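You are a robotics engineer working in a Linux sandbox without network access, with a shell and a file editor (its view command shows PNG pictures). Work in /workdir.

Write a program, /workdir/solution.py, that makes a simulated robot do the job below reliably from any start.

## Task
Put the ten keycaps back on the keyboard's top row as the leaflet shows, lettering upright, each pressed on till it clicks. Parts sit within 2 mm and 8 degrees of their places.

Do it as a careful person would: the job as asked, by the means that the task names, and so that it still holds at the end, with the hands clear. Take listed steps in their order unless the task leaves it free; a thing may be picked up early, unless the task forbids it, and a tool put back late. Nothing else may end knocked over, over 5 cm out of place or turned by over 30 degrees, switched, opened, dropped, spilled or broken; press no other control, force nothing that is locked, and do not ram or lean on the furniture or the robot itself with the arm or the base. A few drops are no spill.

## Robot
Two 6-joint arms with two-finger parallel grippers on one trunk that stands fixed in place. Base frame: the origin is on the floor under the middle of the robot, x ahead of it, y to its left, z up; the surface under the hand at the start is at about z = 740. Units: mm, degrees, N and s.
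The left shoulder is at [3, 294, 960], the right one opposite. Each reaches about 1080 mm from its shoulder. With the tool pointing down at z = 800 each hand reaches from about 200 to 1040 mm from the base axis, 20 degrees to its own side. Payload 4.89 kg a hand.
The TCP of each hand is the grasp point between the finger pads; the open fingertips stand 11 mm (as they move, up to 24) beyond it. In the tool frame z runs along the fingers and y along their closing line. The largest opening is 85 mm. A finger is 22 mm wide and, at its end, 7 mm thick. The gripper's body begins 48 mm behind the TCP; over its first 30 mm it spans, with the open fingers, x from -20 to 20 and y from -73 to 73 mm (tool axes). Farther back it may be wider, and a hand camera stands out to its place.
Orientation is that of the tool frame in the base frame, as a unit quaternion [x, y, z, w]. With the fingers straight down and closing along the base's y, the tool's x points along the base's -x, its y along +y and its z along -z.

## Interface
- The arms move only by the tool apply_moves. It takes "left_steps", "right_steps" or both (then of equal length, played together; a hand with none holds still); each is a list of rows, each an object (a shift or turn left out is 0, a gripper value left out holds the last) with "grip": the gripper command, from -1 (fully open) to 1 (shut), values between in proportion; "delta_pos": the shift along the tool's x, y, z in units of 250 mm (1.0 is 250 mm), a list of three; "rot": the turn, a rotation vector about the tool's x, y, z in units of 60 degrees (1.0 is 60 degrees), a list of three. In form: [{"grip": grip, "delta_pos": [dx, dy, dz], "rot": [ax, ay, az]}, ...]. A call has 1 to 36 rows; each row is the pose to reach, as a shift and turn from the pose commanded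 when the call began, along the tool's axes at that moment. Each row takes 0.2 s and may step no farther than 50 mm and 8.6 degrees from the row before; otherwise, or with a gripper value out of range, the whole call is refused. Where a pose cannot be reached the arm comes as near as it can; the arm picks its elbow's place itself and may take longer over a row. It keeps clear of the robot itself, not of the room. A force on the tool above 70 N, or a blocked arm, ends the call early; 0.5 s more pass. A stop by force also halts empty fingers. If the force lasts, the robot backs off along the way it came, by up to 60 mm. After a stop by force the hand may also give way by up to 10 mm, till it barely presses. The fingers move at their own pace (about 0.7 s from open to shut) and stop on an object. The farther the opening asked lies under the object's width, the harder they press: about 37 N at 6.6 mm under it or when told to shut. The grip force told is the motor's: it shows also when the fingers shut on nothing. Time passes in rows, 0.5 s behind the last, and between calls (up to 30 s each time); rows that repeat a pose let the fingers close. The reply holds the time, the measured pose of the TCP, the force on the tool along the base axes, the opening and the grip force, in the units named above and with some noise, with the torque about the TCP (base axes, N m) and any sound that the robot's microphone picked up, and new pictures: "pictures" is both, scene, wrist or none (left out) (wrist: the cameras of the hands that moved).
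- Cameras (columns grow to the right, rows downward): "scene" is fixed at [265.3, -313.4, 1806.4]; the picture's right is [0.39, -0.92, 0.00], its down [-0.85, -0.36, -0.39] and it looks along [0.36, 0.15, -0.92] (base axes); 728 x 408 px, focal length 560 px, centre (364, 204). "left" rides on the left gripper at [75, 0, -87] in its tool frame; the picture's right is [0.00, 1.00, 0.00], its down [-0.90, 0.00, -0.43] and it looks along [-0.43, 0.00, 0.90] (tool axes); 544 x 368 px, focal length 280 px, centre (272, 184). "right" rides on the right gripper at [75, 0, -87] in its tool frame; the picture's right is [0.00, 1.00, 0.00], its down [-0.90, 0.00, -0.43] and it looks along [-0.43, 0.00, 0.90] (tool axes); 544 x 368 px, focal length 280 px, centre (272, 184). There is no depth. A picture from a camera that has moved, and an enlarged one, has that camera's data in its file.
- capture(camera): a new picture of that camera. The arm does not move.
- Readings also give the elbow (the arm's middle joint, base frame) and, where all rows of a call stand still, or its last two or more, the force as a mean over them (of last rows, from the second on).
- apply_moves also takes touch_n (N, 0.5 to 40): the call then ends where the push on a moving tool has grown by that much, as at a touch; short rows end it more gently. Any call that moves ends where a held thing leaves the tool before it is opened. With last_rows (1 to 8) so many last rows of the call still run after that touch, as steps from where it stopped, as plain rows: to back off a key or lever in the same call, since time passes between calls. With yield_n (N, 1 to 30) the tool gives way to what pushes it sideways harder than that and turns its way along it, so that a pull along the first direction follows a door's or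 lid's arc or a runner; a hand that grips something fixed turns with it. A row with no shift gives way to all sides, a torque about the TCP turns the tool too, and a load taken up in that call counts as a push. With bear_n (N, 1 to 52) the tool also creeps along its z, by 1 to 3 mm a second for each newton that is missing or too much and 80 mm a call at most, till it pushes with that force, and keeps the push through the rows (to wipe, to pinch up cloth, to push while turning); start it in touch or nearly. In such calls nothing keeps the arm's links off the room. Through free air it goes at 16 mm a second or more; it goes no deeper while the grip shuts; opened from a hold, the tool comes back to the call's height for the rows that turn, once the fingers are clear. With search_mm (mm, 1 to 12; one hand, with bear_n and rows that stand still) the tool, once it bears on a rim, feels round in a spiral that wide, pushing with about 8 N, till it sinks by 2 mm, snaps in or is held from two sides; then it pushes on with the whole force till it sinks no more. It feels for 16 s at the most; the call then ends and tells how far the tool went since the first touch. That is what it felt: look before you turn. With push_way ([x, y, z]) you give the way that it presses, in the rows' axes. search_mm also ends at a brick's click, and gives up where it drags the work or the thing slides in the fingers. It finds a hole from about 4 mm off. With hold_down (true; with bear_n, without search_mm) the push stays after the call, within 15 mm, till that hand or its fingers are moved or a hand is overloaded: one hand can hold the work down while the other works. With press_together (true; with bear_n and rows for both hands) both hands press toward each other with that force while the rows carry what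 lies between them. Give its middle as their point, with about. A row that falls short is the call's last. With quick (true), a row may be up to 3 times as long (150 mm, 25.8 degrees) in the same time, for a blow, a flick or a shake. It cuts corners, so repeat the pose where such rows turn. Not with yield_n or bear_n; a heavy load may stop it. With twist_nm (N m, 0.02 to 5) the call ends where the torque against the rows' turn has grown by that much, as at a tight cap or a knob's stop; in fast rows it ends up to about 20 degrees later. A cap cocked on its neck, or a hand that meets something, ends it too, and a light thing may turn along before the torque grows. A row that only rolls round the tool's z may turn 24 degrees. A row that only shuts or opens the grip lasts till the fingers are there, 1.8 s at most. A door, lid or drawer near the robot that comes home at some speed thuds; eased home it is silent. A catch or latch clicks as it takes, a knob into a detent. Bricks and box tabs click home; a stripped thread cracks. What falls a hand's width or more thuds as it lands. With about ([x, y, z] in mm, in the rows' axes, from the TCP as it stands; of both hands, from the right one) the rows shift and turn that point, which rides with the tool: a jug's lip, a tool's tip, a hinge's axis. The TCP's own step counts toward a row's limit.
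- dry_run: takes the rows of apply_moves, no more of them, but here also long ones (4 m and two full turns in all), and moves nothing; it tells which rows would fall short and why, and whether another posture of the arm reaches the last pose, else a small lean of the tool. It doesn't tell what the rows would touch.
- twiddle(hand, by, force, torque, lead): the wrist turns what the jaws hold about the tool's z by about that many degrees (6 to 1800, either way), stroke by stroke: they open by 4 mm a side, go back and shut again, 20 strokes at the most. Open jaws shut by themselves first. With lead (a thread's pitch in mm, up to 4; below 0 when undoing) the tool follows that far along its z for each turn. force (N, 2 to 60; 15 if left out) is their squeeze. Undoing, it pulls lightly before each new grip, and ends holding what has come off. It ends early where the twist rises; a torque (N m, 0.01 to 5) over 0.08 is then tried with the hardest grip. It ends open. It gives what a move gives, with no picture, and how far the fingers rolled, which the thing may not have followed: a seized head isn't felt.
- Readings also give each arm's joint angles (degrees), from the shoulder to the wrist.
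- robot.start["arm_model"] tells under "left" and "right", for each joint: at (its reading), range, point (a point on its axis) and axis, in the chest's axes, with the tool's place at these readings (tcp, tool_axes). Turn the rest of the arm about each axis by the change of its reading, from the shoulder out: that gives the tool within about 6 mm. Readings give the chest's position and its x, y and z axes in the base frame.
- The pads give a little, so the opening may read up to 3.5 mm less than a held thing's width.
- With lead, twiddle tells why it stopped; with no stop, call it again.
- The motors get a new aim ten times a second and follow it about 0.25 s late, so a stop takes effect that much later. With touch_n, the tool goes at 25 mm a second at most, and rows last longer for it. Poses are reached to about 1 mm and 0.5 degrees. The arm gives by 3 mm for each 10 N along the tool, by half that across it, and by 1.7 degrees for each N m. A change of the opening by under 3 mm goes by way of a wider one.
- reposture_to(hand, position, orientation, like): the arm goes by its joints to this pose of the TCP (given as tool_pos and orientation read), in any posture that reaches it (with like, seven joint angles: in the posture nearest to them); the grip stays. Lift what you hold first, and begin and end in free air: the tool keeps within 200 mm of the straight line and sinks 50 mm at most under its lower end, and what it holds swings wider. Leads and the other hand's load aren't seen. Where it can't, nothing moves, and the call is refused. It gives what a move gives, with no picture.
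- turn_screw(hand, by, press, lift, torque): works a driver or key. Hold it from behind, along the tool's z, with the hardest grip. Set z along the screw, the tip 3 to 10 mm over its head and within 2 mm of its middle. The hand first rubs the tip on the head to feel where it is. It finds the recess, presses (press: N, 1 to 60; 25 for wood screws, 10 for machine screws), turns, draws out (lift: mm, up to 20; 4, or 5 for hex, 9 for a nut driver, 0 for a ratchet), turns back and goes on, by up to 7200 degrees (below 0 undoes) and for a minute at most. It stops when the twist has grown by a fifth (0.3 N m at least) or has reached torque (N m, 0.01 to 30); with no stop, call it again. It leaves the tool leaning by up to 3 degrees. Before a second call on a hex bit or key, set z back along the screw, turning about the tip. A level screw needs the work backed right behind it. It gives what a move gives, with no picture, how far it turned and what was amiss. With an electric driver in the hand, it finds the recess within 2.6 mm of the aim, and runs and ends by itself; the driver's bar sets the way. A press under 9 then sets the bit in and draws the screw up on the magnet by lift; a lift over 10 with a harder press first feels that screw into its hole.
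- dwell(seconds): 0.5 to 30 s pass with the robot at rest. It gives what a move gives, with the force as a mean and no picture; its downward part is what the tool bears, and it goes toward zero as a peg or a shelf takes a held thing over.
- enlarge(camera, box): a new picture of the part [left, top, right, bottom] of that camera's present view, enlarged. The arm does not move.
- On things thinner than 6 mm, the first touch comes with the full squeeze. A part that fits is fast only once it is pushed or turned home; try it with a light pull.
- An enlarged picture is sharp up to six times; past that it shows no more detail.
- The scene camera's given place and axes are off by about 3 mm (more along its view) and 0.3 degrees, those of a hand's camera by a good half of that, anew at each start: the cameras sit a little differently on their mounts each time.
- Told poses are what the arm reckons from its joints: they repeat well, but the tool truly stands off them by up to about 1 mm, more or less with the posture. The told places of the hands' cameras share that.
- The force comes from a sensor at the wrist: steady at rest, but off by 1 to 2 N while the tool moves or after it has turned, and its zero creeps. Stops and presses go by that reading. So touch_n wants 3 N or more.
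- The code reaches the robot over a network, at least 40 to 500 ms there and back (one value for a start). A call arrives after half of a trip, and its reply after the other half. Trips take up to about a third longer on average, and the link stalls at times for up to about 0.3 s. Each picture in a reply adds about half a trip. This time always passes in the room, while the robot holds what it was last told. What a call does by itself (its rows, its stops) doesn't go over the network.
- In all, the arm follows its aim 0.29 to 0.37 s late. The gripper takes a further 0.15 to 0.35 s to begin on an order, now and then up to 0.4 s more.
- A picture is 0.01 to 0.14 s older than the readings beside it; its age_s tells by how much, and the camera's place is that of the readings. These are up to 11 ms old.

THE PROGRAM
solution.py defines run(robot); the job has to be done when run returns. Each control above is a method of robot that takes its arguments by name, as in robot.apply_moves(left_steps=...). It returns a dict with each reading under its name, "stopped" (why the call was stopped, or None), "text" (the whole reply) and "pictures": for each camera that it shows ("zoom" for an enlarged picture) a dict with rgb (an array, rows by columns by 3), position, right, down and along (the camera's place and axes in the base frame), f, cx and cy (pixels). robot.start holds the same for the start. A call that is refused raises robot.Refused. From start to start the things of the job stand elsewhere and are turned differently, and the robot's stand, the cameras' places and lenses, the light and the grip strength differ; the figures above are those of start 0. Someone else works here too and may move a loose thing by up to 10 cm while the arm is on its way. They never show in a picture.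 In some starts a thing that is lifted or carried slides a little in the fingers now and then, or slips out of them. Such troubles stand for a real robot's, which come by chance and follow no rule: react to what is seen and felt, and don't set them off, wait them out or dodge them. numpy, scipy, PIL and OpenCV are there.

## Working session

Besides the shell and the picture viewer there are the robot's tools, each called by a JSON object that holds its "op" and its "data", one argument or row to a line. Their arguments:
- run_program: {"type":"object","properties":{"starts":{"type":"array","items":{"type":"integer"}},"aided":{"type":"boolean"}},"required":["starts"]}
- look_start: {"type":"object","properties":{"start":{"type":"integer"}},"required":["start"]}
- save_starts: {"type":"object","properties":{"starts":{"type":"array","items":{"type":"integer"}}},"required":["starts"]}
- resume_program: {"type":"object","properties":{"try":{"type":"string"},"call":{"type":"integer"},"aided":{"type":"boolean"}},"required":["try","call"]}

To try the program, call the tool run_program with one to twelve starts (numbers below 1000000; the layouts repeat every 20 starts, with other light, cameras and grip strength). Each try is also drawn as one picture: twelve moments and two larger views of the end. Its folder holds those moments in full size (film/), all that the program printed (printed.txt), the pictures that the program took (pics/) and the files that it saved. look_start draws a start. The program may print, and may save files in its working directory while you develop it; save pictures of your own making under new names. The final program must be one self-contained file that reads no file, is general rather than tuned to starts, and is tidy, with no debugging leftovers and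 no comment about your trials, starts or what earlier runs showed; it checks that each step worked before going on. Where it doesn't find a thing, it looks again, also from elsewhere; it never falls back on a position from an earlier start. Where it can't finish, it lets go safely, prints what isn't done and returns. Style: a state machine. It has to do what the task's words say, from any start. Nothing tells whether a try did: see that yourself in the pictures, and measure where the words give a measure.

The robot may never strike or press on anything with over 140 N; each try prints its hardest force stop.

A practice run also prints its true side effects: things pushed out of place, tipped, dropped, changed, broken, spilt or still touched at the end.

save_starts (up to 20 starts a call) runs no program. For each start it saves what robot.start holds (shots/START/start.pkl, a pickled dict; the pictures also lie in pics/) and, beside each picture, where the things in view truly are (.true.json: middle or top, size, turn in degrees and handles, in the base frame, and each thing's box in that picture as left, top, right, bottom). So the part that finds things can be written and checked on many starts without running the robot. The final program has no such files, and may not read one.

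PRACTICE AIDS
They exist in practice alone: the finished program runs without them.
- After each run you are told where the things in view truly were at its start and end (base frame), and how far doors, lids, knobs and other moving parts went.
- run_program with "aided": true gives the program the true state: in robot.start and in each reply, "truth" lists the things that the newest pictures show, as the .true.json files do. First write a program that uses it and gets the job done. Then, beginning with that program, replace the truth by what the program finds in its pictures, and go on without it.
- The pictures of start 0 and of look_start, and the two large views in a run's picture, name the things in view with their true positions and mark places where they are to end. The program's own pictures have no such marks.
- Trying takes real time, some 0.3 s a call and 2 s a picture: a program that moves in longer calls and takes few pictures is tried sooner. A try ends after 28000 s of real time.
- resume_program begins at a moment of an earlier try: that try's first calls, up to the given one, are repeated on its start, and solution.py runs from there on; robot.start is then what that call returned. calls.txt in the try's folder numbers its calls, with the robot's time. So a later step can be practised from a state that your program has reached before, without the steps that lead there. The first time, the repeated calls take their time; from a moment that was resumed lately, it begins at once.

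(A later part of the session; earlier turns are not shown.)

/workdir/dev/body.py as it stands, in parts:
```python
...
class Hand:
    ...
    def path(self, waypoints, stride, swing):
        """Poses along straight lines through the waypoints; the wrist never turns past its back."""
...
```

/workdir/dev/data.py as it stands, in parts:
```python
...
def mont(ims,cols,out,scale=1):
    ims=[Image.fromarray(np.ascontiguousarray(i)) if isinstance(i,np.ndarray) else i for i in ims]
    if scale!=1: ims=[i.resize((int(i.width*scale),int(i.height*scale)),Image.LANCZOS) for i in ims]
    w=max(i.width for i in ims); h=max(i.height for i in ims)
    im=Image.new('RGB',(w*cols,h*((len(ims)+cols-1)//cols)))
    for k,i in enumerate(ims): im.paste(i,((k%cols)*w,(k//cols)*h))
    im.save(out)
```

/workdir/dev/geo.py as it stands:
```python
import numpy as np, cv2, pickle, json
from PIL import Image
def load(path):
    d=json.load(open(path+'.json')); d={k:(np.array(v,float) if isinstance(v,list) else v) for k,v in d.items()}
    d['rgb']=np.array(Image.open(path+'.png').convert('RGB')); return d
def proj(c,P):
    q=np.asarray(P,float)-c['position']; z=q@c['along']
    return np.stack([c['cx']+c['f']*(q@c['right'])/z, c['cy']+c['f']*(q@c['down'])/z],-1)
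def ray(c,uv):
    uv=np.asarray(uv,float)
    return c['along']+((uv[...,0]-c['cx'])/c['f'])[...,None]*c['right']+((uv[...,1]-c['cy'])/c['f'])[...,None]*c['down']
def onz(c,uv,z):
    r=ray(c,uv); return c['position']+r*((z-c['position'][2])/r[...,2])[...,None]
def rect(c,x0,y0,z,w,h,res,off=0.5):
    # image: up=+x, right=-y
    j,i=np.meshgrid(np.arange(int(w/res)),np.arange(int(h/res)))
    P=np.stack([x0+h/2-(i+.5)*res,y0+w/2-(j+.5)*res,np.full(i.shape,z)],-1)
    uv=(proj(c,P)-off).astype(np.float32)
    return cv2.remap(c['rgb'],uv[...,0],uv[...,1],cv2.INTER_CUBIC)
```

```bash
cd /workdir && sed 's/np.float64//g; s/stopped in row \([0-9]*\) ([a-z]* hand): the force on the tool changed.*tool got/TOUCH\1/' runs/009_start2/printed.txt | cut -c1-220 | head -330
```

```text
DEV FIND_ROW None left 0.0
DEV CALIBRATE None left 8.8
DEV calibration [ 0.27 -1.03 -0.18 -0.08  0.04  0.01 -0.24 -0.45  0.27] 28 [10, 3, 10, 5] 0.15
DEV right [] [681.93 -18.89 770.  ] -89.84
DEV calibration [-1.09 -0.76 -0.49 -0.07 -0.01  0.02  0.94  0.22 -0.13] 27 [10, 5, 9, 3] 0.18
DEV left [1, 2, 3, 4, 5, 6, 7, 8, 9, 10] [682.15 -19.84 770.  ] -89.97
DEV SURVEY None left 66.4
DEV   blob [ 777. -431.  750.] (2, array([ 779.4, -434.8,  748.7]), 84, (0.996))
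DEV   blob [ 729. -323.  750.] (8, array([ 731. , -327.9,  747.9]), -53, (0.997))
DEV   blob [ 833. -353.  750.] (5, array([ 836. , -354.4,  749.6]), 67, (0.994))
DEV   blob [737. -39. 750.] (7, array([736.5, -38.6, 749.9]), -62, (0.998))
DEV   blob [ 737. -201.  750.] (4, array([ 737.9, -201.7,  748.9]), 99, (0.997))
DEV   blob [847. 191. 750.] (10, array([848.3, 193.8, 750.5]), 157, (0.994))
DEV   blob [ 743. -101.  750.] (9, array([ 745.4, -101.9,  749.6]), 34, (0.998))
DEV   blob [690.  -9. 780.] None
DEV   blob [668.  18. 780.] None
DEV   blob [690. -91. 780.] None
DEV   blob [690. -51. 780.] None
DEV   blob [690. -35. 780.] None
DEV   blob [673.  28. 750.] None
DEV   blob [795. 110. 750.] None
DEV   blob [867. 106. 750.] None
DEV   blob [869. 284. 750.] None
DEV   blob [689.   8. 780.] None
DEV   blob [482. -33. 750.] (1, array([481.6, -34.7, 750.9]), 171, (0.997))
DEV   blob [677.   7. 780.] None
DEV   blob [688.  31. 750.] None
DEV   blob [408. -39. 750.] (6, array([407.7, -40.2, 750.5]), -177, (0.998))
DEV   blob [ 539. -377.  750.] (3, array([ 538.4, -377.3,  753.5]), 55, (0.997))
DEV FEEL_TABLE None right 133.2
DEV    right 146.2 [ 479.7 -115.1  763.9] [-0.1, 0.0, 0.5] 22.8 TOUCH18 None
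DEV table -0.3000000000000682 [-0.1, 0.0, 0.5]
DEV    left 163.9 [ 479.8 -115.1  763.4] [-0.1, -0.7, 1.0] 22.3 TOUCH18 None
DEV table -0.8000000000000682 [-0.1, -0.7, 1.0]
DEV CHOOSE None left 165.8
DEV   grasps [(-23, False, (2.9)), (67, True, (-0.8)), (-113, True, (-4.2))]
DEV APPROACH 10 left 165.8
DEV   cap [848.8 191.4 750.4] 157.3 0.6 0.998 [-1.4  2.1 -0.1  0.8 -0.3 -0.2]
DEV GRASP 10 left 170.7
DEV   depth 8.0 [-0.3, 0.0, 0.0]
DEV   gap 17.3 31.2 [0.0, 0.0, 0.1]
DEV CARRY 10 left 184.6
DEV    left 187.3 [681.7 151.7 820.6] [0.3, 0.6, 0.1] 3.1 stopped in row 9 (left hand): the held thing left the tool; the commanded pose is now the measured one None
CARRY was interrupted: stopped in row 9 (left hand): the held thing left the tool; the commanded pose is now the measured one
DEV RECOVER 10 left 187.3
F10 has slipped out of the fingers.
DEV CHOOSE 10 left 190.7
DEV SEARCH 10 left 190.7
DEV   blob [595.  53. 750.] None
DEV   blob [797. 109. 750.] None
DEV   blob [675.  31. 750.] None
DEV   blob [684.   5. 780.] None
DEV   blob [631.  20. 780.] None
DEV   blob [855. 280. 750.] None
DEV   blob [795. 112. 750.] None
DEV   blob [671.  28. 750.] None
DEV   blob [594.  54. 750.] None
DEV   blob [676.  30. 750.] None
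DEV   blob [669.  27. 780.] None
DEV   blob [689.  -4. 780.] None
DEV   blob [796. 110. 750.] None
DEV   blob [689. -84. 780.] None
DEV   blob [631. -11. 780.] None
DEV   blob [679. -85. 780.] None
DEV   blob [594.  55. 750.] None
DEV   blob [679.  -2. 780.] None
DEV   blob [657.  29. 780.] None
DEV   blob [ 679. -163.  780.] None
DEV   blob [ 650. -205.  780.] None
DEV   blob [597.  52. 750.] None
DEV   blob [568.  24. 780.] None
DEV   blob [566. -23. 780.] None
DEV   blob [566.   0. 780.] None
DEV   blob [594.  54. 750.] None
DEV   blob [ 567. -169.  780.] None
DEV   blob [ 565. -144.  780.] None
DEV   blob [567. -29. 780.] None
DEV   blob [ 567. -191.  780.] None
DEV   blob [ 565. -111.  780.] None
DEV   blob [ 630. -183.  780.] None
DEV   blob [ 690. -101.  780.] None
DEV   blob [ 690. -181.  780.] None
DEV   blob [ 630. -201.  780.] None
DEV   blob [690. -21. 780.] None
DEV   blob [668.   8. 780.] None
DEV   blob [588.  32. 780.] None
DEV   blob [654.  13. 780.] None
DEV   blob [576.  31. 780.] None
DEV   blob [ 631. -252.  780.] None
DEV   blob [ 791. -298.  750.] None
DEV   blob [ 671. -256.  750.] None
DEV   blob [ 689. -196.  780.] None
DEV   blob [ 672. -259.  750.] None
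DEV   blob [ 568. -257.  750.] None
DEV   blob [ 569. -254.  780.] None
DEV CHOOSE 10 right 305.6
DEV   grasps [(34, False, (2.8)), (-56, True, (0.8)), (124, True, (0.8))]
DEV APPROACH 9 left 259.7
DEV   cap [ 744.8 -103.6  749.7] 33.8 0.5 0.999 [-1.4 -1.1  0.1 -0.2  0.1 -0.2]
DEV GRASP 9 left 314.1
DEV   depth 8.1 [-0.2, 0.4, 0.4]
DEV   gap 17.3 31.7 [-0.4, -0.1, 0.3]
DEV CARRY 9 left 326.8
DEV   held [ 0.71 -0.22 16.42] [ 0.005 -0.013 -1.   ] 0.2 0.993
DEV   neighbour [ 0.12 -0.19  0.68  0.13 -0.17  0.01]
DEV SEAT 9 left 333.7
DEV   held [ 1.07 -0.2  16.22] [ 0.003 -0.013 -1.   ] 0.2 0.991
DEV    left 345.7 [ 682.6 -192.6  786.4] [-0.1, 0.0, 0.6] 17.3 TOUCH21 snap
DEV   pushed [ 0.1   0.12 -0.5   0.02 -0.06  0.14] True
DEV VERIFY 9 left 349.9
DEV   verify [ 0.24 -0.3  -0.66 -0.33 -0.85  0.2 ]
F9 is seated.
DEV CHOOSE 9 left 349.9
DEV   grasps [(-53, False, (13.2)), (127, False, (13.2)), (37, True, (22.0))]
DEV APPROACH 8 right 308.8
DEV   cap [ 730.  -328.   749.5] -53.2 0.2 0.999 [-0.6 -0.9  1.7 -0.1 -0.1 -0.1]
DEV GRASP 8 right 361.9
DEV   depth 8.6 [-0.1, -0.3, 0.6]
DEV   gap 17.3 32.3 [-0.3, -0.1, 0.2]
DEV SET_DOWN 8 right 375.5
DEV    right 384.9 [ 479.4 -115.2  765.4] [-0.2, 0.1, 0.1] 17.3 TOUCH10 None
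DEV CHOOSE 8 right 389.1
DEV   grasps [(0, False, (25.1)), (-90, True, (26.0)), (90, True, (26.0))]
DEV APPROACH 8 left 357.7
DEV   cap [ 481.9 -115.5  749.6] 0.0 0.3 0.999 [ 0.3 -0.5 -0.1 -0.3  0.2 -0.2]
DEV GRASP 8 left 397.1
DEV   depth 8.7 [-1.2, 0.5, -0.5]
DEV   gap 17.3 31.5 [-1.0, 0.3, -0.3]
DEV CARRY 8 left 409.8
DEV   held [-1.22  0.   15.46] [-0.012  0.001 -1.   ] -0.3 0.994
DEV   neighbour [ 0.01 -0.51  0.29  0.01 -0.26  0.29]
DEV SEAT 8 left 413.7
DEV   held [-1.16 -0.43 15.  ] [-0.016  0.003 -1.   ] -0.2 0.996
DEV    left 428.5 [ 682.1 -161.3  785.7] [-0.1, -1.3, 1.2] 17.3 TOUCH20 snap
DEV   pushed [ 0.01  0.01  0.42  0.1  -0.12 -0.04] True
DEV VERIFY 8 left 432.8
DEV   verify [ 0.41 -0.06  0.07 -0.17 -0.43 -0.39]
F8 is seated.
DEV CHOOSE 8 left 432.8
DEV   grasps [(-62, False, (1.1)), (118, False, (1.1)), (28, True, (1.1))]
DEV APPROACH 7 left 432.8
DEV   cap [736.4 -40.7 749.1] -61.6 0.9 0.999 [ 1.8 -1.1 -0.8  0.6 -1.1 -0.1]
DEV GRASP 7 left 437.1
DEV   depth 8.2 [0.0, 0.6, 0.6]
DEV   gap 17.3 31.7 [-0.5, 0.1, 0.3]
DEV CARRY 7 left 451.3
DEV   held [-1.59 -0.39 14.77] [ 0.002  0.004 -1.   ] -0.1 0.995
DEV   neighbour [ 0.5  -0.49  0.26 -0.03 -0.16 -0.3 ]
DEV SEAT 7 left 454.3
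DEV   held [-1.42 -0.25 14.58] [-0.004  0.006 -1.   ] -0.3 0.995
DEV    left 469.2 [ 681.7 -142.2  785.4] [0.1, -1.1, 1.0] 17.3 TOUCH20 snap
DEV   pushed [-0.56 -0.19  0.56  0.06  0.29 -0.18] True
DEV VERIFY 7 left 473.1
DEV   verify [ 0.09  0.13 -0.3   0.07 -0.5  -0.44]
F7 is seated.
DEV CHOOSE 7 left 473.1
DEV   grasps [(3, False, (41.5)), (-87, True, (20.8)), (93, True, (20.8))]
DEV APPROACH 6 left 473.1
DEV   cap [408.2 -39.8 749.7] -176.6 0.8 0.999 [-0.6 -0.4 -0.9  0.1  0.7 -0.1]
DEV GRASP 6 left 479.1
DEV   depth 8.8 [-0.1, 0.0, 0.3]
DEV   gap 17.3 31.6 [0.0, -0.4, 0.1]
DEV CARRY 6 left 495.1
DEV   held [ 1.54  0.22 14.27] [-0.004 -0.004 -1.   ] 179.8 0.988
DEV   neighbour [ 0.18 -0.46  0.27 -0.29  0.53 -0.35]
DEV SEAT 6 left 499.1
DEV   held [ 2.16  0.35 13.39] [-0.019 -0.004 -1.   ] 179.7 0.987
DEV    left 513.3 [ 682.1 -123.9  785.4] [-0.2, 0.3, 1.0] 17.3 TOUCH19 snap
DEV   pushed [1.01 0.09 1.7  0.09 0.03 0.44] True
DEV VERIFY 6 left 517.5
DEV   verify [-0.1  -0.03 -0.09 -0.89  0.5  -0.1 ]
F6 is seated.
DEV CHOOSE 6 left 517.5
DEV   grasps [(67, False, (-2.1)), (-23, True, (-15.7)), (-113, False, (-32.0))]
DEV APPROACH 5 right 392.2
DEV   cap [ 835.2 -355.   749.2] 67.4 0.9 0.999 [-0.9  0.5 -0.4 -0.3 -0.8 -0. ]
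DEV GRASP 5 right 529.7
DEV   depth 7.7 [-0.1, -0.3, 0.7]
DEV   gap 17.3 31.4 [0.0, -0.3, 0.5]
DEV SET_DOWN 5 right 545.8
DEV    right 555.4 [ 480.3 -115.6  765.9] [0.3, 0.1, 0.1] 17.3 TOUCH10 None
DEV CHOOSE 5 right 559.6
DEV   grasps [(1, False, (25.1)), (-89, True, (25.6)), (91, True, (25.6))]
DEV APPROACH 5 left 525.0
DEV   cap [ 481.5 -115.8  749.6] -0.2 0.7 0.999 [-1.4 -0.7  0.2 -0.2  0.4 -0.7]
DEV GRASP 5 left 567.6
DEV   depth 8.7 [-0.1, 0.6, 0.7]
DEV   gap 17.3 32.1 [0.0, 0.5, 0.8]
DEV CARRY 5 left 582.0
DEV   held [-1.36 -0.05 14.71] [-0.005 -0.002 -1.   ] -0.1 0.995
DEV   neighbour [ 0.51 -0.36  0.43  0.19 -0.37  0.05]
DEV SEAT 5 left 586.1
DEV   held [-1.28 -0.57 15.  ] [-0.002 -0.001 -1.   ] -0.2 0.995
DEV    left 600.9 [ 682.1 -104.4  785.4] [0.2, 0.2, 0.8] 17.3 TOUCH20 snap
DEV   pushed [-0.41 -0.33 -0.04 -0.04  0.18  0.2 ] True
DEV VERIFY 5 left 605.3
DEV   verify [ 0.24 -0.18 -0.69  0.02 -0.75 -0.04]
F5 is seated.
DEV CHOOSE 5 left 605.3
DEV   grasps [(9, True, (10.3)), (-81, False, (0.1)), (99, False, (0.1))]
DEV APPROACH 4 left 605.3
DEV   cap [ 736.7 -203.1  749.8] 98.5 0.6 0.999 [-1.2  1.4  0.9  0.1  0.2 -0.2]
DEV GRASP 4 left 611.8
DEV   depth 7.9 [0.3, -0.9, 0.3]
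DEV   gap 17.3 31.4 [-0.3, -0.6, 0.4]
DEV SET_DOWN 4 left 625.6
DEV    left 634.7 [ 480.3 -115.4  766.4] [0.5, -0.6, 0.7] 17.3 TOUCH11 None
DEV CHOOSE 4 left 638.7
DEV   grasps [(-90, False, (26.4)), (90, False, (26.4)), (0, True, (26.5))]
DEV APPROACH 4 left 638.7
DEV   cap [ 479.7 -114.8  749.7] 89.8 0.4 0.999 [ 1.7  0.2 -0.5 -0.8 -0.1 -0.4]
DEV GRASP 4 left 643.3
DEV   depth 9.0 [-0.2, 0.6, 0.1]
DEV   gap 17.5 20.1 [-0.4, 0.0, -0.3]
DEV CARRY 4 left 658.9
DEV   held [ 1.3   0.42 14.38] [-0.02 -0.01 -1.  ] 180.0 0.992
DEV   neighbour [-0.13 -0.67 -0.05 -0.1   0.63  0.06]
DEV SEAT 4 left 667.2
DEV   held [ 1.35  0.21 14.67] [-0.016 -0.011 -1.   ] 179.9 0.994
DEV    left 681.7 [681.5 -76.4 785.4] [0.0, 0.2, 1.2] 17.5 TOUCH19 snap
DEV   pushed [ 0.61 -0.09  0.76 -0.14  0.21  0.25] True
DEV VERIFY 4 left 686.1
DEV   verify [ 0.1  -0.29  0.48 -0.32  0.1   0.2 ]
F4 is seated.
DEV CHOOSE 4 left 686.1
DEV   grasps [(55, False, (1.5)), (-125, False, (1.5)), (-35, True, (1.5))]
DEV APPROACH 3 right 562.7
DEV   cap [ 537.3 -377.7  753.3] 54.8 0.7 0.999 [-1.   0.6 -0.2 -0.3 -0.2 -0.1]
DEV GRASP 3 right 696.8
DEV   depth 7.7 [0.3, -0.2, 0.0]
DEV   gap 17.3 31.6 [-0.4, 0.1, 0.1]
DEV SET_DOWN 3 right 712.4
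DEV    right 721.6 [ 480.2 -116.   765. ] [-0.1, -0.2, 0.4] 17.3 TOUCH11 None
DEV CHOOSE 3 right 725.9
DEV   grasps [(0, False, (26.2)), (90, True, (25.5)), (-90, True, (25.5))]
DEV APPROACH 3 left 693.1
DEV   cap [ 481.2 -116.3  749.6] -0.1 0.5 0.999 [-1.4 -0.2  0.3 -0.2  0.7  0.3]
DEV GRASP 3 left 734.1
DEV   depth 7.6 [-0.3, -0.2, 0.3]
DEV   gap 17.3 32.3 [-0.3, -0.1, 0.6]
DEV CARRY 3 left 750.1
DEV    left 752.9 [ 602.3 -100.6  820.8] [-0.5, -2.0, 0.8] 10.3 stopped in row 9 (left hand): the held thing left the tool; the commanded pose is now the measured one None
CARRY was interrupted: stopped in row 9 (left hand): the held thing left the tool; the commanded pose is now the measured one
DEV RECOVER 3 left 752.9
F3 has slipped out of the fingers.
DEV CHOOSE 3 left 756.2
DEV SEARCH 3 left 756.2
DEV   blob [594.  56. 750.] None
DEV   blob [ 649. -206.  780.] None
DEV   blob [ 649. -243.  780.] None
DEV   blob [656.  22. 780.] None
DEV   blob [593.  54. 750.] None
DEV   blob [678.  -3. 780.] None
DEV   blob [655.  28. 780.] None
DEV   blob [ 647. -203.  780.] None
DEV   blob [ 649. -185.  780.] None
DEV   blob [ 647. -129.  780.] None
DEV   blob [587.  33. 780.] None
DEV   blob [652.  13. 780.] None
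DEV   blob [467. -86. 750.] None
DEV   blob [595.  56. 750.] None
DEV   blob [ 566. -214.  780.] None
DEV   blob [669.  28. 780.] None
DEV   blob [689.  -3. 780.] None
DEV   blob [795. 111. 750.] None
DEV   blob [468. -83. 750.] None
DEV   blob [576.  32. 780.] None
DEV   blob [569.  14. 780.] None
DEV   blob [688. -21. 780.] None
DEV   blob [665.  10. 780.] None
DEV   blob [467. -85. 750.] None
DEV   blob [469. -83. 750.] None
DEV   blob [596.  52. 750.] None
DEV   blob [674.  30. 750.] None
DEV   blob [650. -30. 780.] None
DEV   blob [648.  26. 780.] None
DEV   blob [597.  53. 750.] None
DEV   blob [566.  25. 780.] None
DEV   blob [566. -24. 780.] None
DEV   blob [564.  -0. 780.] None
DEV   blob [564. -47. 780.] None
DEV   blob [857. 274. 750.] None
DEV   blob [671.  28. 750.] None
DEV   blob [793. 110. 750.] None
DEV   blob [ 672. -258.  750.] None
DEV   blob [ 634. -260.  750.] None
DEV   blob [ 600. -260.  750.] None
DEV   blob [ 568. -258.  750.] None
DEV   blob [ 571. -255.  780.] None
DEV   blob [ 792. -298.  750.] None
DEV   blob [ 670. -257.  750.] None
DEV   blob [468. -86. 750.] None
DEV CHOOSE 3 right 907.0
DEV   grasps [(84, False, (45.9)), (-96, False, (36.5)), (-6, True, (61.4))]
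DEV APPROACH 2 right 910.2
DEV   cap [ 777.8 -434.8  748.9] 84.3 0.6 0.999 [-0.1  1.5  0.3  0.3 -0.2 -0. ]
DEV GRASP 2 right 916.8
DEV   depth 8.0 [-0.2, -0.3, -0.1]
DEV   gap 17.3 32.0 [-0.5, -0.2, -0.1]
DEV SET_DOWN 2 right 930.3
DEV    right 940.6 [ 480.  -115.3  765.3] [0.2, 0.4, 0.4] 17.3 TOUCH11 None
DEV CHOOSE 2 right 944.5
DEV   grasps [(0, False, (25.6)), (-90, True, (25.2)), (90, True, (25.2))]
DEV APPROACH 2 left 904.0
DEV   cap [ 477.5 -115.4  749.1] 0.3 0.5 0.999 [-1.8  0.2  0.1  0.2  0.6  0.1]
DEV GRASP 2 left 953.0
DEV   depth 7.9 [-0.6, 0.1, 0.4]
DEV   gap 17.5 31.1 [-0.4, 0.2, 0.4]
DEV CARRY 2 left 965.9
DEV   held [ 0.94 -0.19 15.41] [-0.011 -0.01  -1.   ] 0.9 0.995
DEV   neighbour [ 0.27 -0.85  0.12  0.08 -0.36  0.17]
DEV SEAT 2 left 970.1
DEV   held [ 0.73 -0.07 15.08] [-0.012 -0.008 -1.   ] 0.3 0.997
DEV    left 984.8 [681.4 -39.5 785.8] [0.6, -0.8, 0.5] 17.3 TOUCH19 snap
DEV   pushed [-0.18 -0.11  0.6  -0.03 -0.09  0.03] True
DEV VERIFY 2 left 988.7
DEV   verify [-0.16 -0.42 -0.15 -0.26 -0.31  0.09]
F2 is seated.
DEV CHOOSE 2 left 988.7
DEV   grasps [(-9, False, (44.3)), (81, True, (27.0)), (-99, True, (27.0))]
DEV APPROACH 1 left 988.7
DEV   cap [481.7 -34.9 749.6] 171.2 1.1 0.999 [-0.1  0.2 -1.3  0.9  1.  -0.1]
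DEV GRASP 1 left 994.1
DEV   depth 8.2 [0.6, 0.7, -0.6]
DEV   gap 17.3 31.7 [0.9, 0.8, -0.8]
DEV CARRY 1 left 1006.9
DEV   held [ 1.12  0.09 15.03] [-0.003 -0.018 -1.   ] 179.8 0.995
DEV   neighbour [-0.6  -1.24  0.13 -0.09  0.24  0.11]
DEV SEAT 1 left 1011.7
DEV   held [ 0.73  0.02 15.15] [ 0.001 -0.011 -1.   ] 179.9 0.998
```

View /workdir/runs/009_start2/film.png

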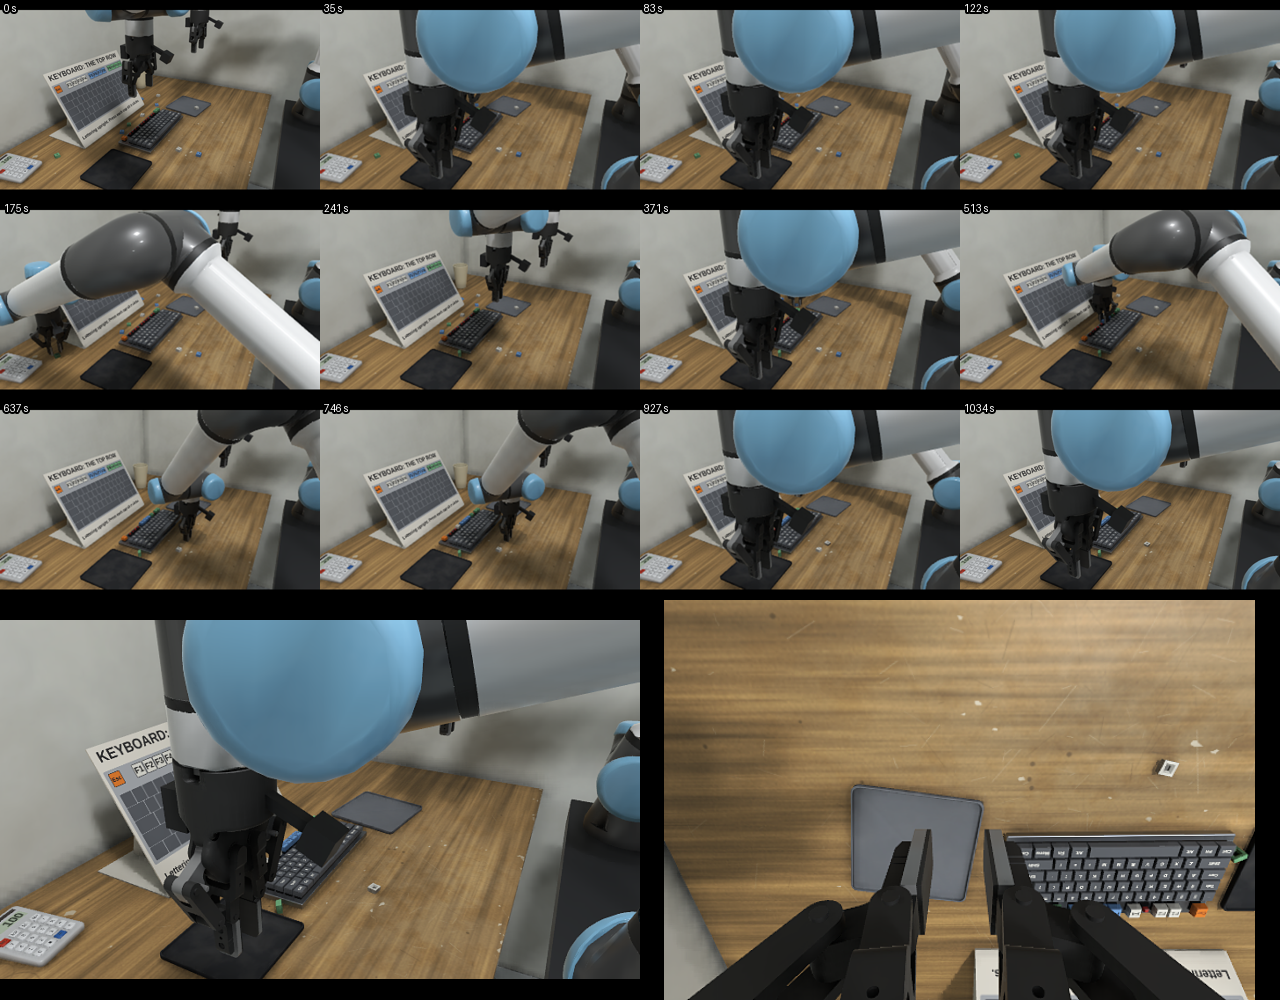

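```bash
cd /workdir && ls runs/009_start2 runs/009_start2/pics | head -40; ls runs/009_start2/pics | wc -l; grep -n -i "short" runs/009_start2/calls.txt | head -5 | cut -c1-400; sed -n 1,40p runs/009_start2/calls.txt | cut -c1-200
```

```text
runs/009_start2:
calls.txt
film
film.png
map.png
pics
printed.txt
solution.py

runs/009_start2/pics:
000_left.json
000_left.png
000_right.json
000_right.png
000_scene.json
000_scene.png
007_left.json
007_left.png
012_right.json
012_right.png
016_right.json
016_right.png
020_right.json
020_right.png
024_right.json
024_right.png
040_left.json
040_left.png
045_left.json
045_left.png
049_left.json
049_left.png
053_left.json
053_left.png
069_right.json
069_right.png
070_zoom.json
070_zoom.png
072_zoom.json
072_zoom.png
432
1 1.5 s apply_moves
2 3.6 s apply_moves
3 5.9 s apply_moves
4 6.4 s dry_run
5 8.8 s apply_moves
6 9.3 s capture
7 13.6 s apply_moves
8 14.2 s dry_run
9 17.6 s apply_moves
10 18.1 s capture
11 18.9 s dry_run
12 22.9 s apply_moves
13 23.6 s capture
14 24.4 s dry_run
15 28.4 s apply_moves
16 28.9 s capture
17 29.6 s dry_run
18 33.8 s apply_moves
19 34.5 s capture
20 35.4 s dry_run
21 35.9 s dry_run
22 36.5 s dry_run
23 37.0 s dry_run
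24 37.5 s dry_run
25 38.1 s dry_run
26 38.7 s dry_run
27 39.3 s dry_run
28 39.8 s dry_run
29 40.4 s dry_run
30 44.6 s apply_moves
31 45.3 s dry_run
32 49.6 s apply_moves
33 50.2 s capture
34 51.0 s dry_run
35 55.2 s apply_moves
36 55.7 s capture
37 56.6 s dry_run
38 60.7 s apply_moves
39 61.2 s capture
40 62.0 s dry_run
```

View /workdir/runs/009_start2/map.png

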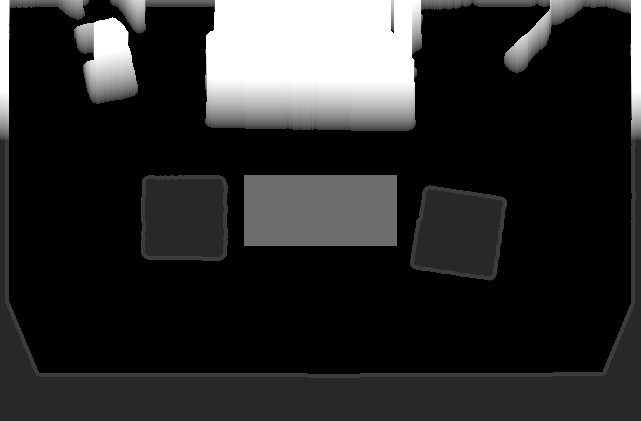

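```bash
cd /workdir && cat > dev/t4.py <<'E'
import sys,pickle,cv2,numpy as np; sys.path.insert(0,'dev')
from geo import *; from data import mont
L=pickle.load(open('runs/008_start5/log.pkl','rb')); ims=[]
for k,(p,M,gap,c) in enumerate(L[:2]):
    c={a:(np.array(b) if a!='rgb' else b) for a,b in c.items()}
    ax=1 if k==0 else 0
    a,z=np.meshgrid(np.arange(-120,120,.3),np.arange(-190,40,.3))
    T=np.zeros(a.shape+(3,)); T[...,ax]=a; T[...,2]=z
    uv=(proj(c,p+T@M.T)-.5).astype(np.float32)
    im=cv2.remap(c['rgb'],uv[...,0],uv[...,1],cv2.INTER_CUBIC)
    im=np.uint8(255*(im/255.)**.55)
    for v in range(-120,120,20):
        x=int((v+120)/.3); cv2.line(im,(x,0),(x,im.shape[0]),(255,255,0),1); cv2.putText(im,str(v),(x+2,12),0,.4,(255,0,0))
    for v in range(-180,40,20):
        y=int((v+190)/.3); cv2.line(im,(0,y),(im.shape[1],y),(255,255,0),1); cv2.putText(im,str(v),(2,y-2),0,.4,(255,0,0))
    ims.append(im); print(gap,(M.T@c['along']).round(2))
mont(ims,2,'v/a.png')
import glob,json
from PIL import Image
fs=sorted(glob.glob('runs/009_start2/pics/*_zoom.json')); out=[]
for f in fs:
    c=load(f[:-5])
    if 860<c['position'][2]<912 : out.append((f,c))
print(len(out))
mont([c['rgb'] for f,c in out[:24]],6,'v/b.png',.5)
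E
python3 dev/t4.py
```

```text
22.8 [-0.96 -0.    0.27]
22.8 [-0.   -0.96  0.28]
47
```

View /workdir/v/a.png

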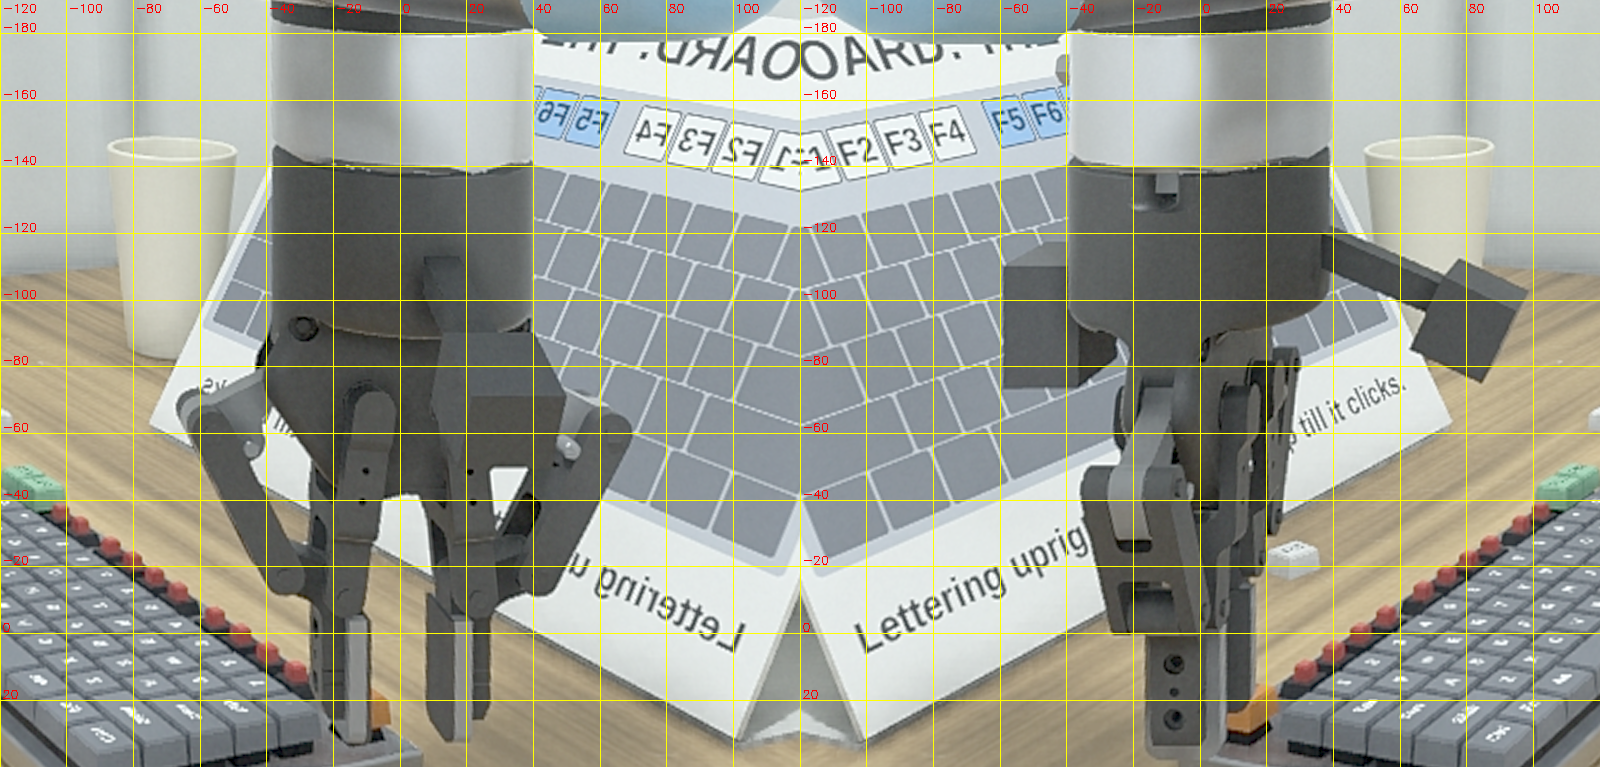

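View /workdir/v/b.png

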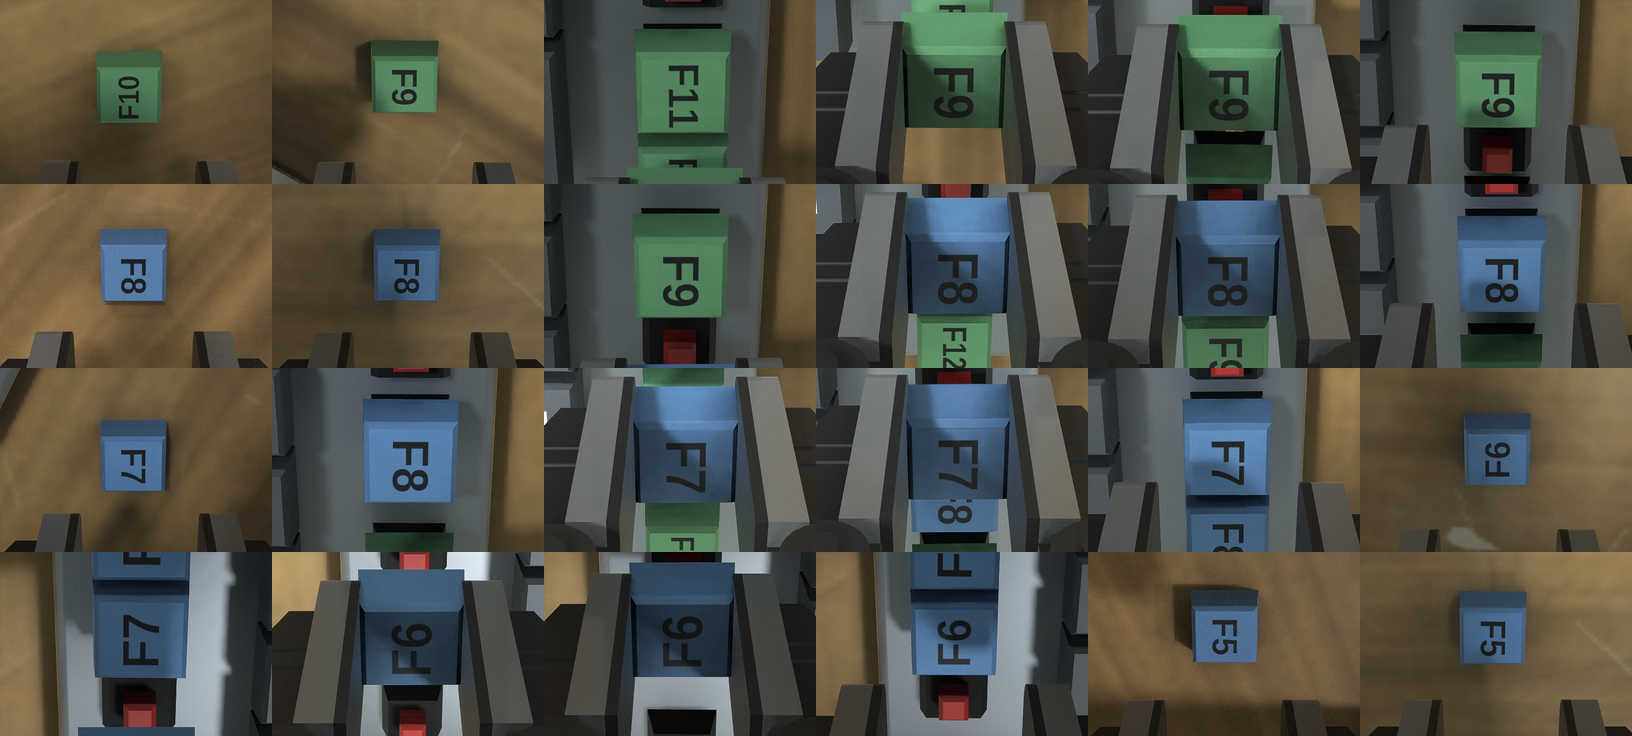

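```bash
cd /workdir && ls . dev runs && wc -l solution.py dev/head.py dev/body.py && cat dev/head.py && cat dev/glyph_text.py
```

```text
.:
dev
pics
runs
shots
solution.py
start0
v

dev:
F.pkl
G.pkl
S.pkl
T.pkl
base.py
body.py
data.py
geo.py
glyph_text.py
head.py
lay.py
mk2.py
mk3.py
mk4.py
mk_templates.py
mont.py
t1.py
t2.py
t3.py
t4.py
truth.py
vision.py

runs:
002_start7
003_start0
004_start0
005_start0
006_start1
006_start11
006_start14
006_start16
006_start4
006_start8
007_start0
008_start5
009_start2
  885 solution.py
   43 dev/head.py
  817 dev/body.py
 1745 total
"""Puts the keycaps F1 to F10 back on the top row of a keyboard.

The hand cameras find the row by its red switch stems and tell the caps apart by their lettering.
Each cap is gripped at its front and back, measured in the hand, lined up with a seated neighbour
and pressed on till it clicks. Lengths are in mm, angles in degrees, forces in N.
"""
from collections import Counter
from dataclasses import dataclass
from enum import Enum, auto

import cv2
import numpy as np
from scipy.ndimage import map_coordinates
from scipy.optimize import least_squares
from scipy.spatial.transform import Rotation

TABLE = 740.0
WORK_Z = TABLE + 80         # TCP height for close looks and for carrying
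SURVEY_Z = TABLE + 270
UP = np.array([0.0, 0.0, 1.0])

# The row's frame lies on top of a seated F1, with x toward F12 and y toward the keyboard's back.
# The leaflet shows the caps in the order of their numbers, in groups of four.
PITCH = 19.05
SLOT = {n: PITCH * (n - 1 + (n - 1) // 4 / 2) for n in range(1, 13)}
WANTED = range(10, 0, -1)
FIXED = (11, 12)
SEATED_Z = TABLE + 30
STEM_Z = TABLE + 22.5
KEYBOARD_MIDDLE = np.array([95.25, -52.4, 0.0])
KEYBOARD_HALF = np.array([152.0, 70.0])
CAP_WIDTH = 18.0
CAP_HEIGHT = 10.0

FINGERTIP = 24.2            # beyond the TCP, at the small openings used here
OPEN, READY, HOLD, SHUT = 85.0, 22.5, 10.5, 0.0
GRIP_DEPTH = 8.0
LEAST_GRIP_DEPTH = 3.0
FINGER_ROW = 215            # the fingers cover a hand camera's picture below this row
GOOD_MATCH = 0.96
ATTEMPTS = 10

# Outlines of the lettering in steps of 0.05 mm; a slash begins another ring.
import pickle,textwrap
G=pickle.load(open('/workdir/dev/G.pkl','rb'))
out='GLYPHS = {\n'
for k in 'F0123456789':
    lines=textwrap.wrap(G[k],100,drop_whitespace=False,break_on_hyphens=False)
    out+="    '%s': "%k+('\n         ').join(repr(l) for l in lines)+',\n'
print(out+'}')
```

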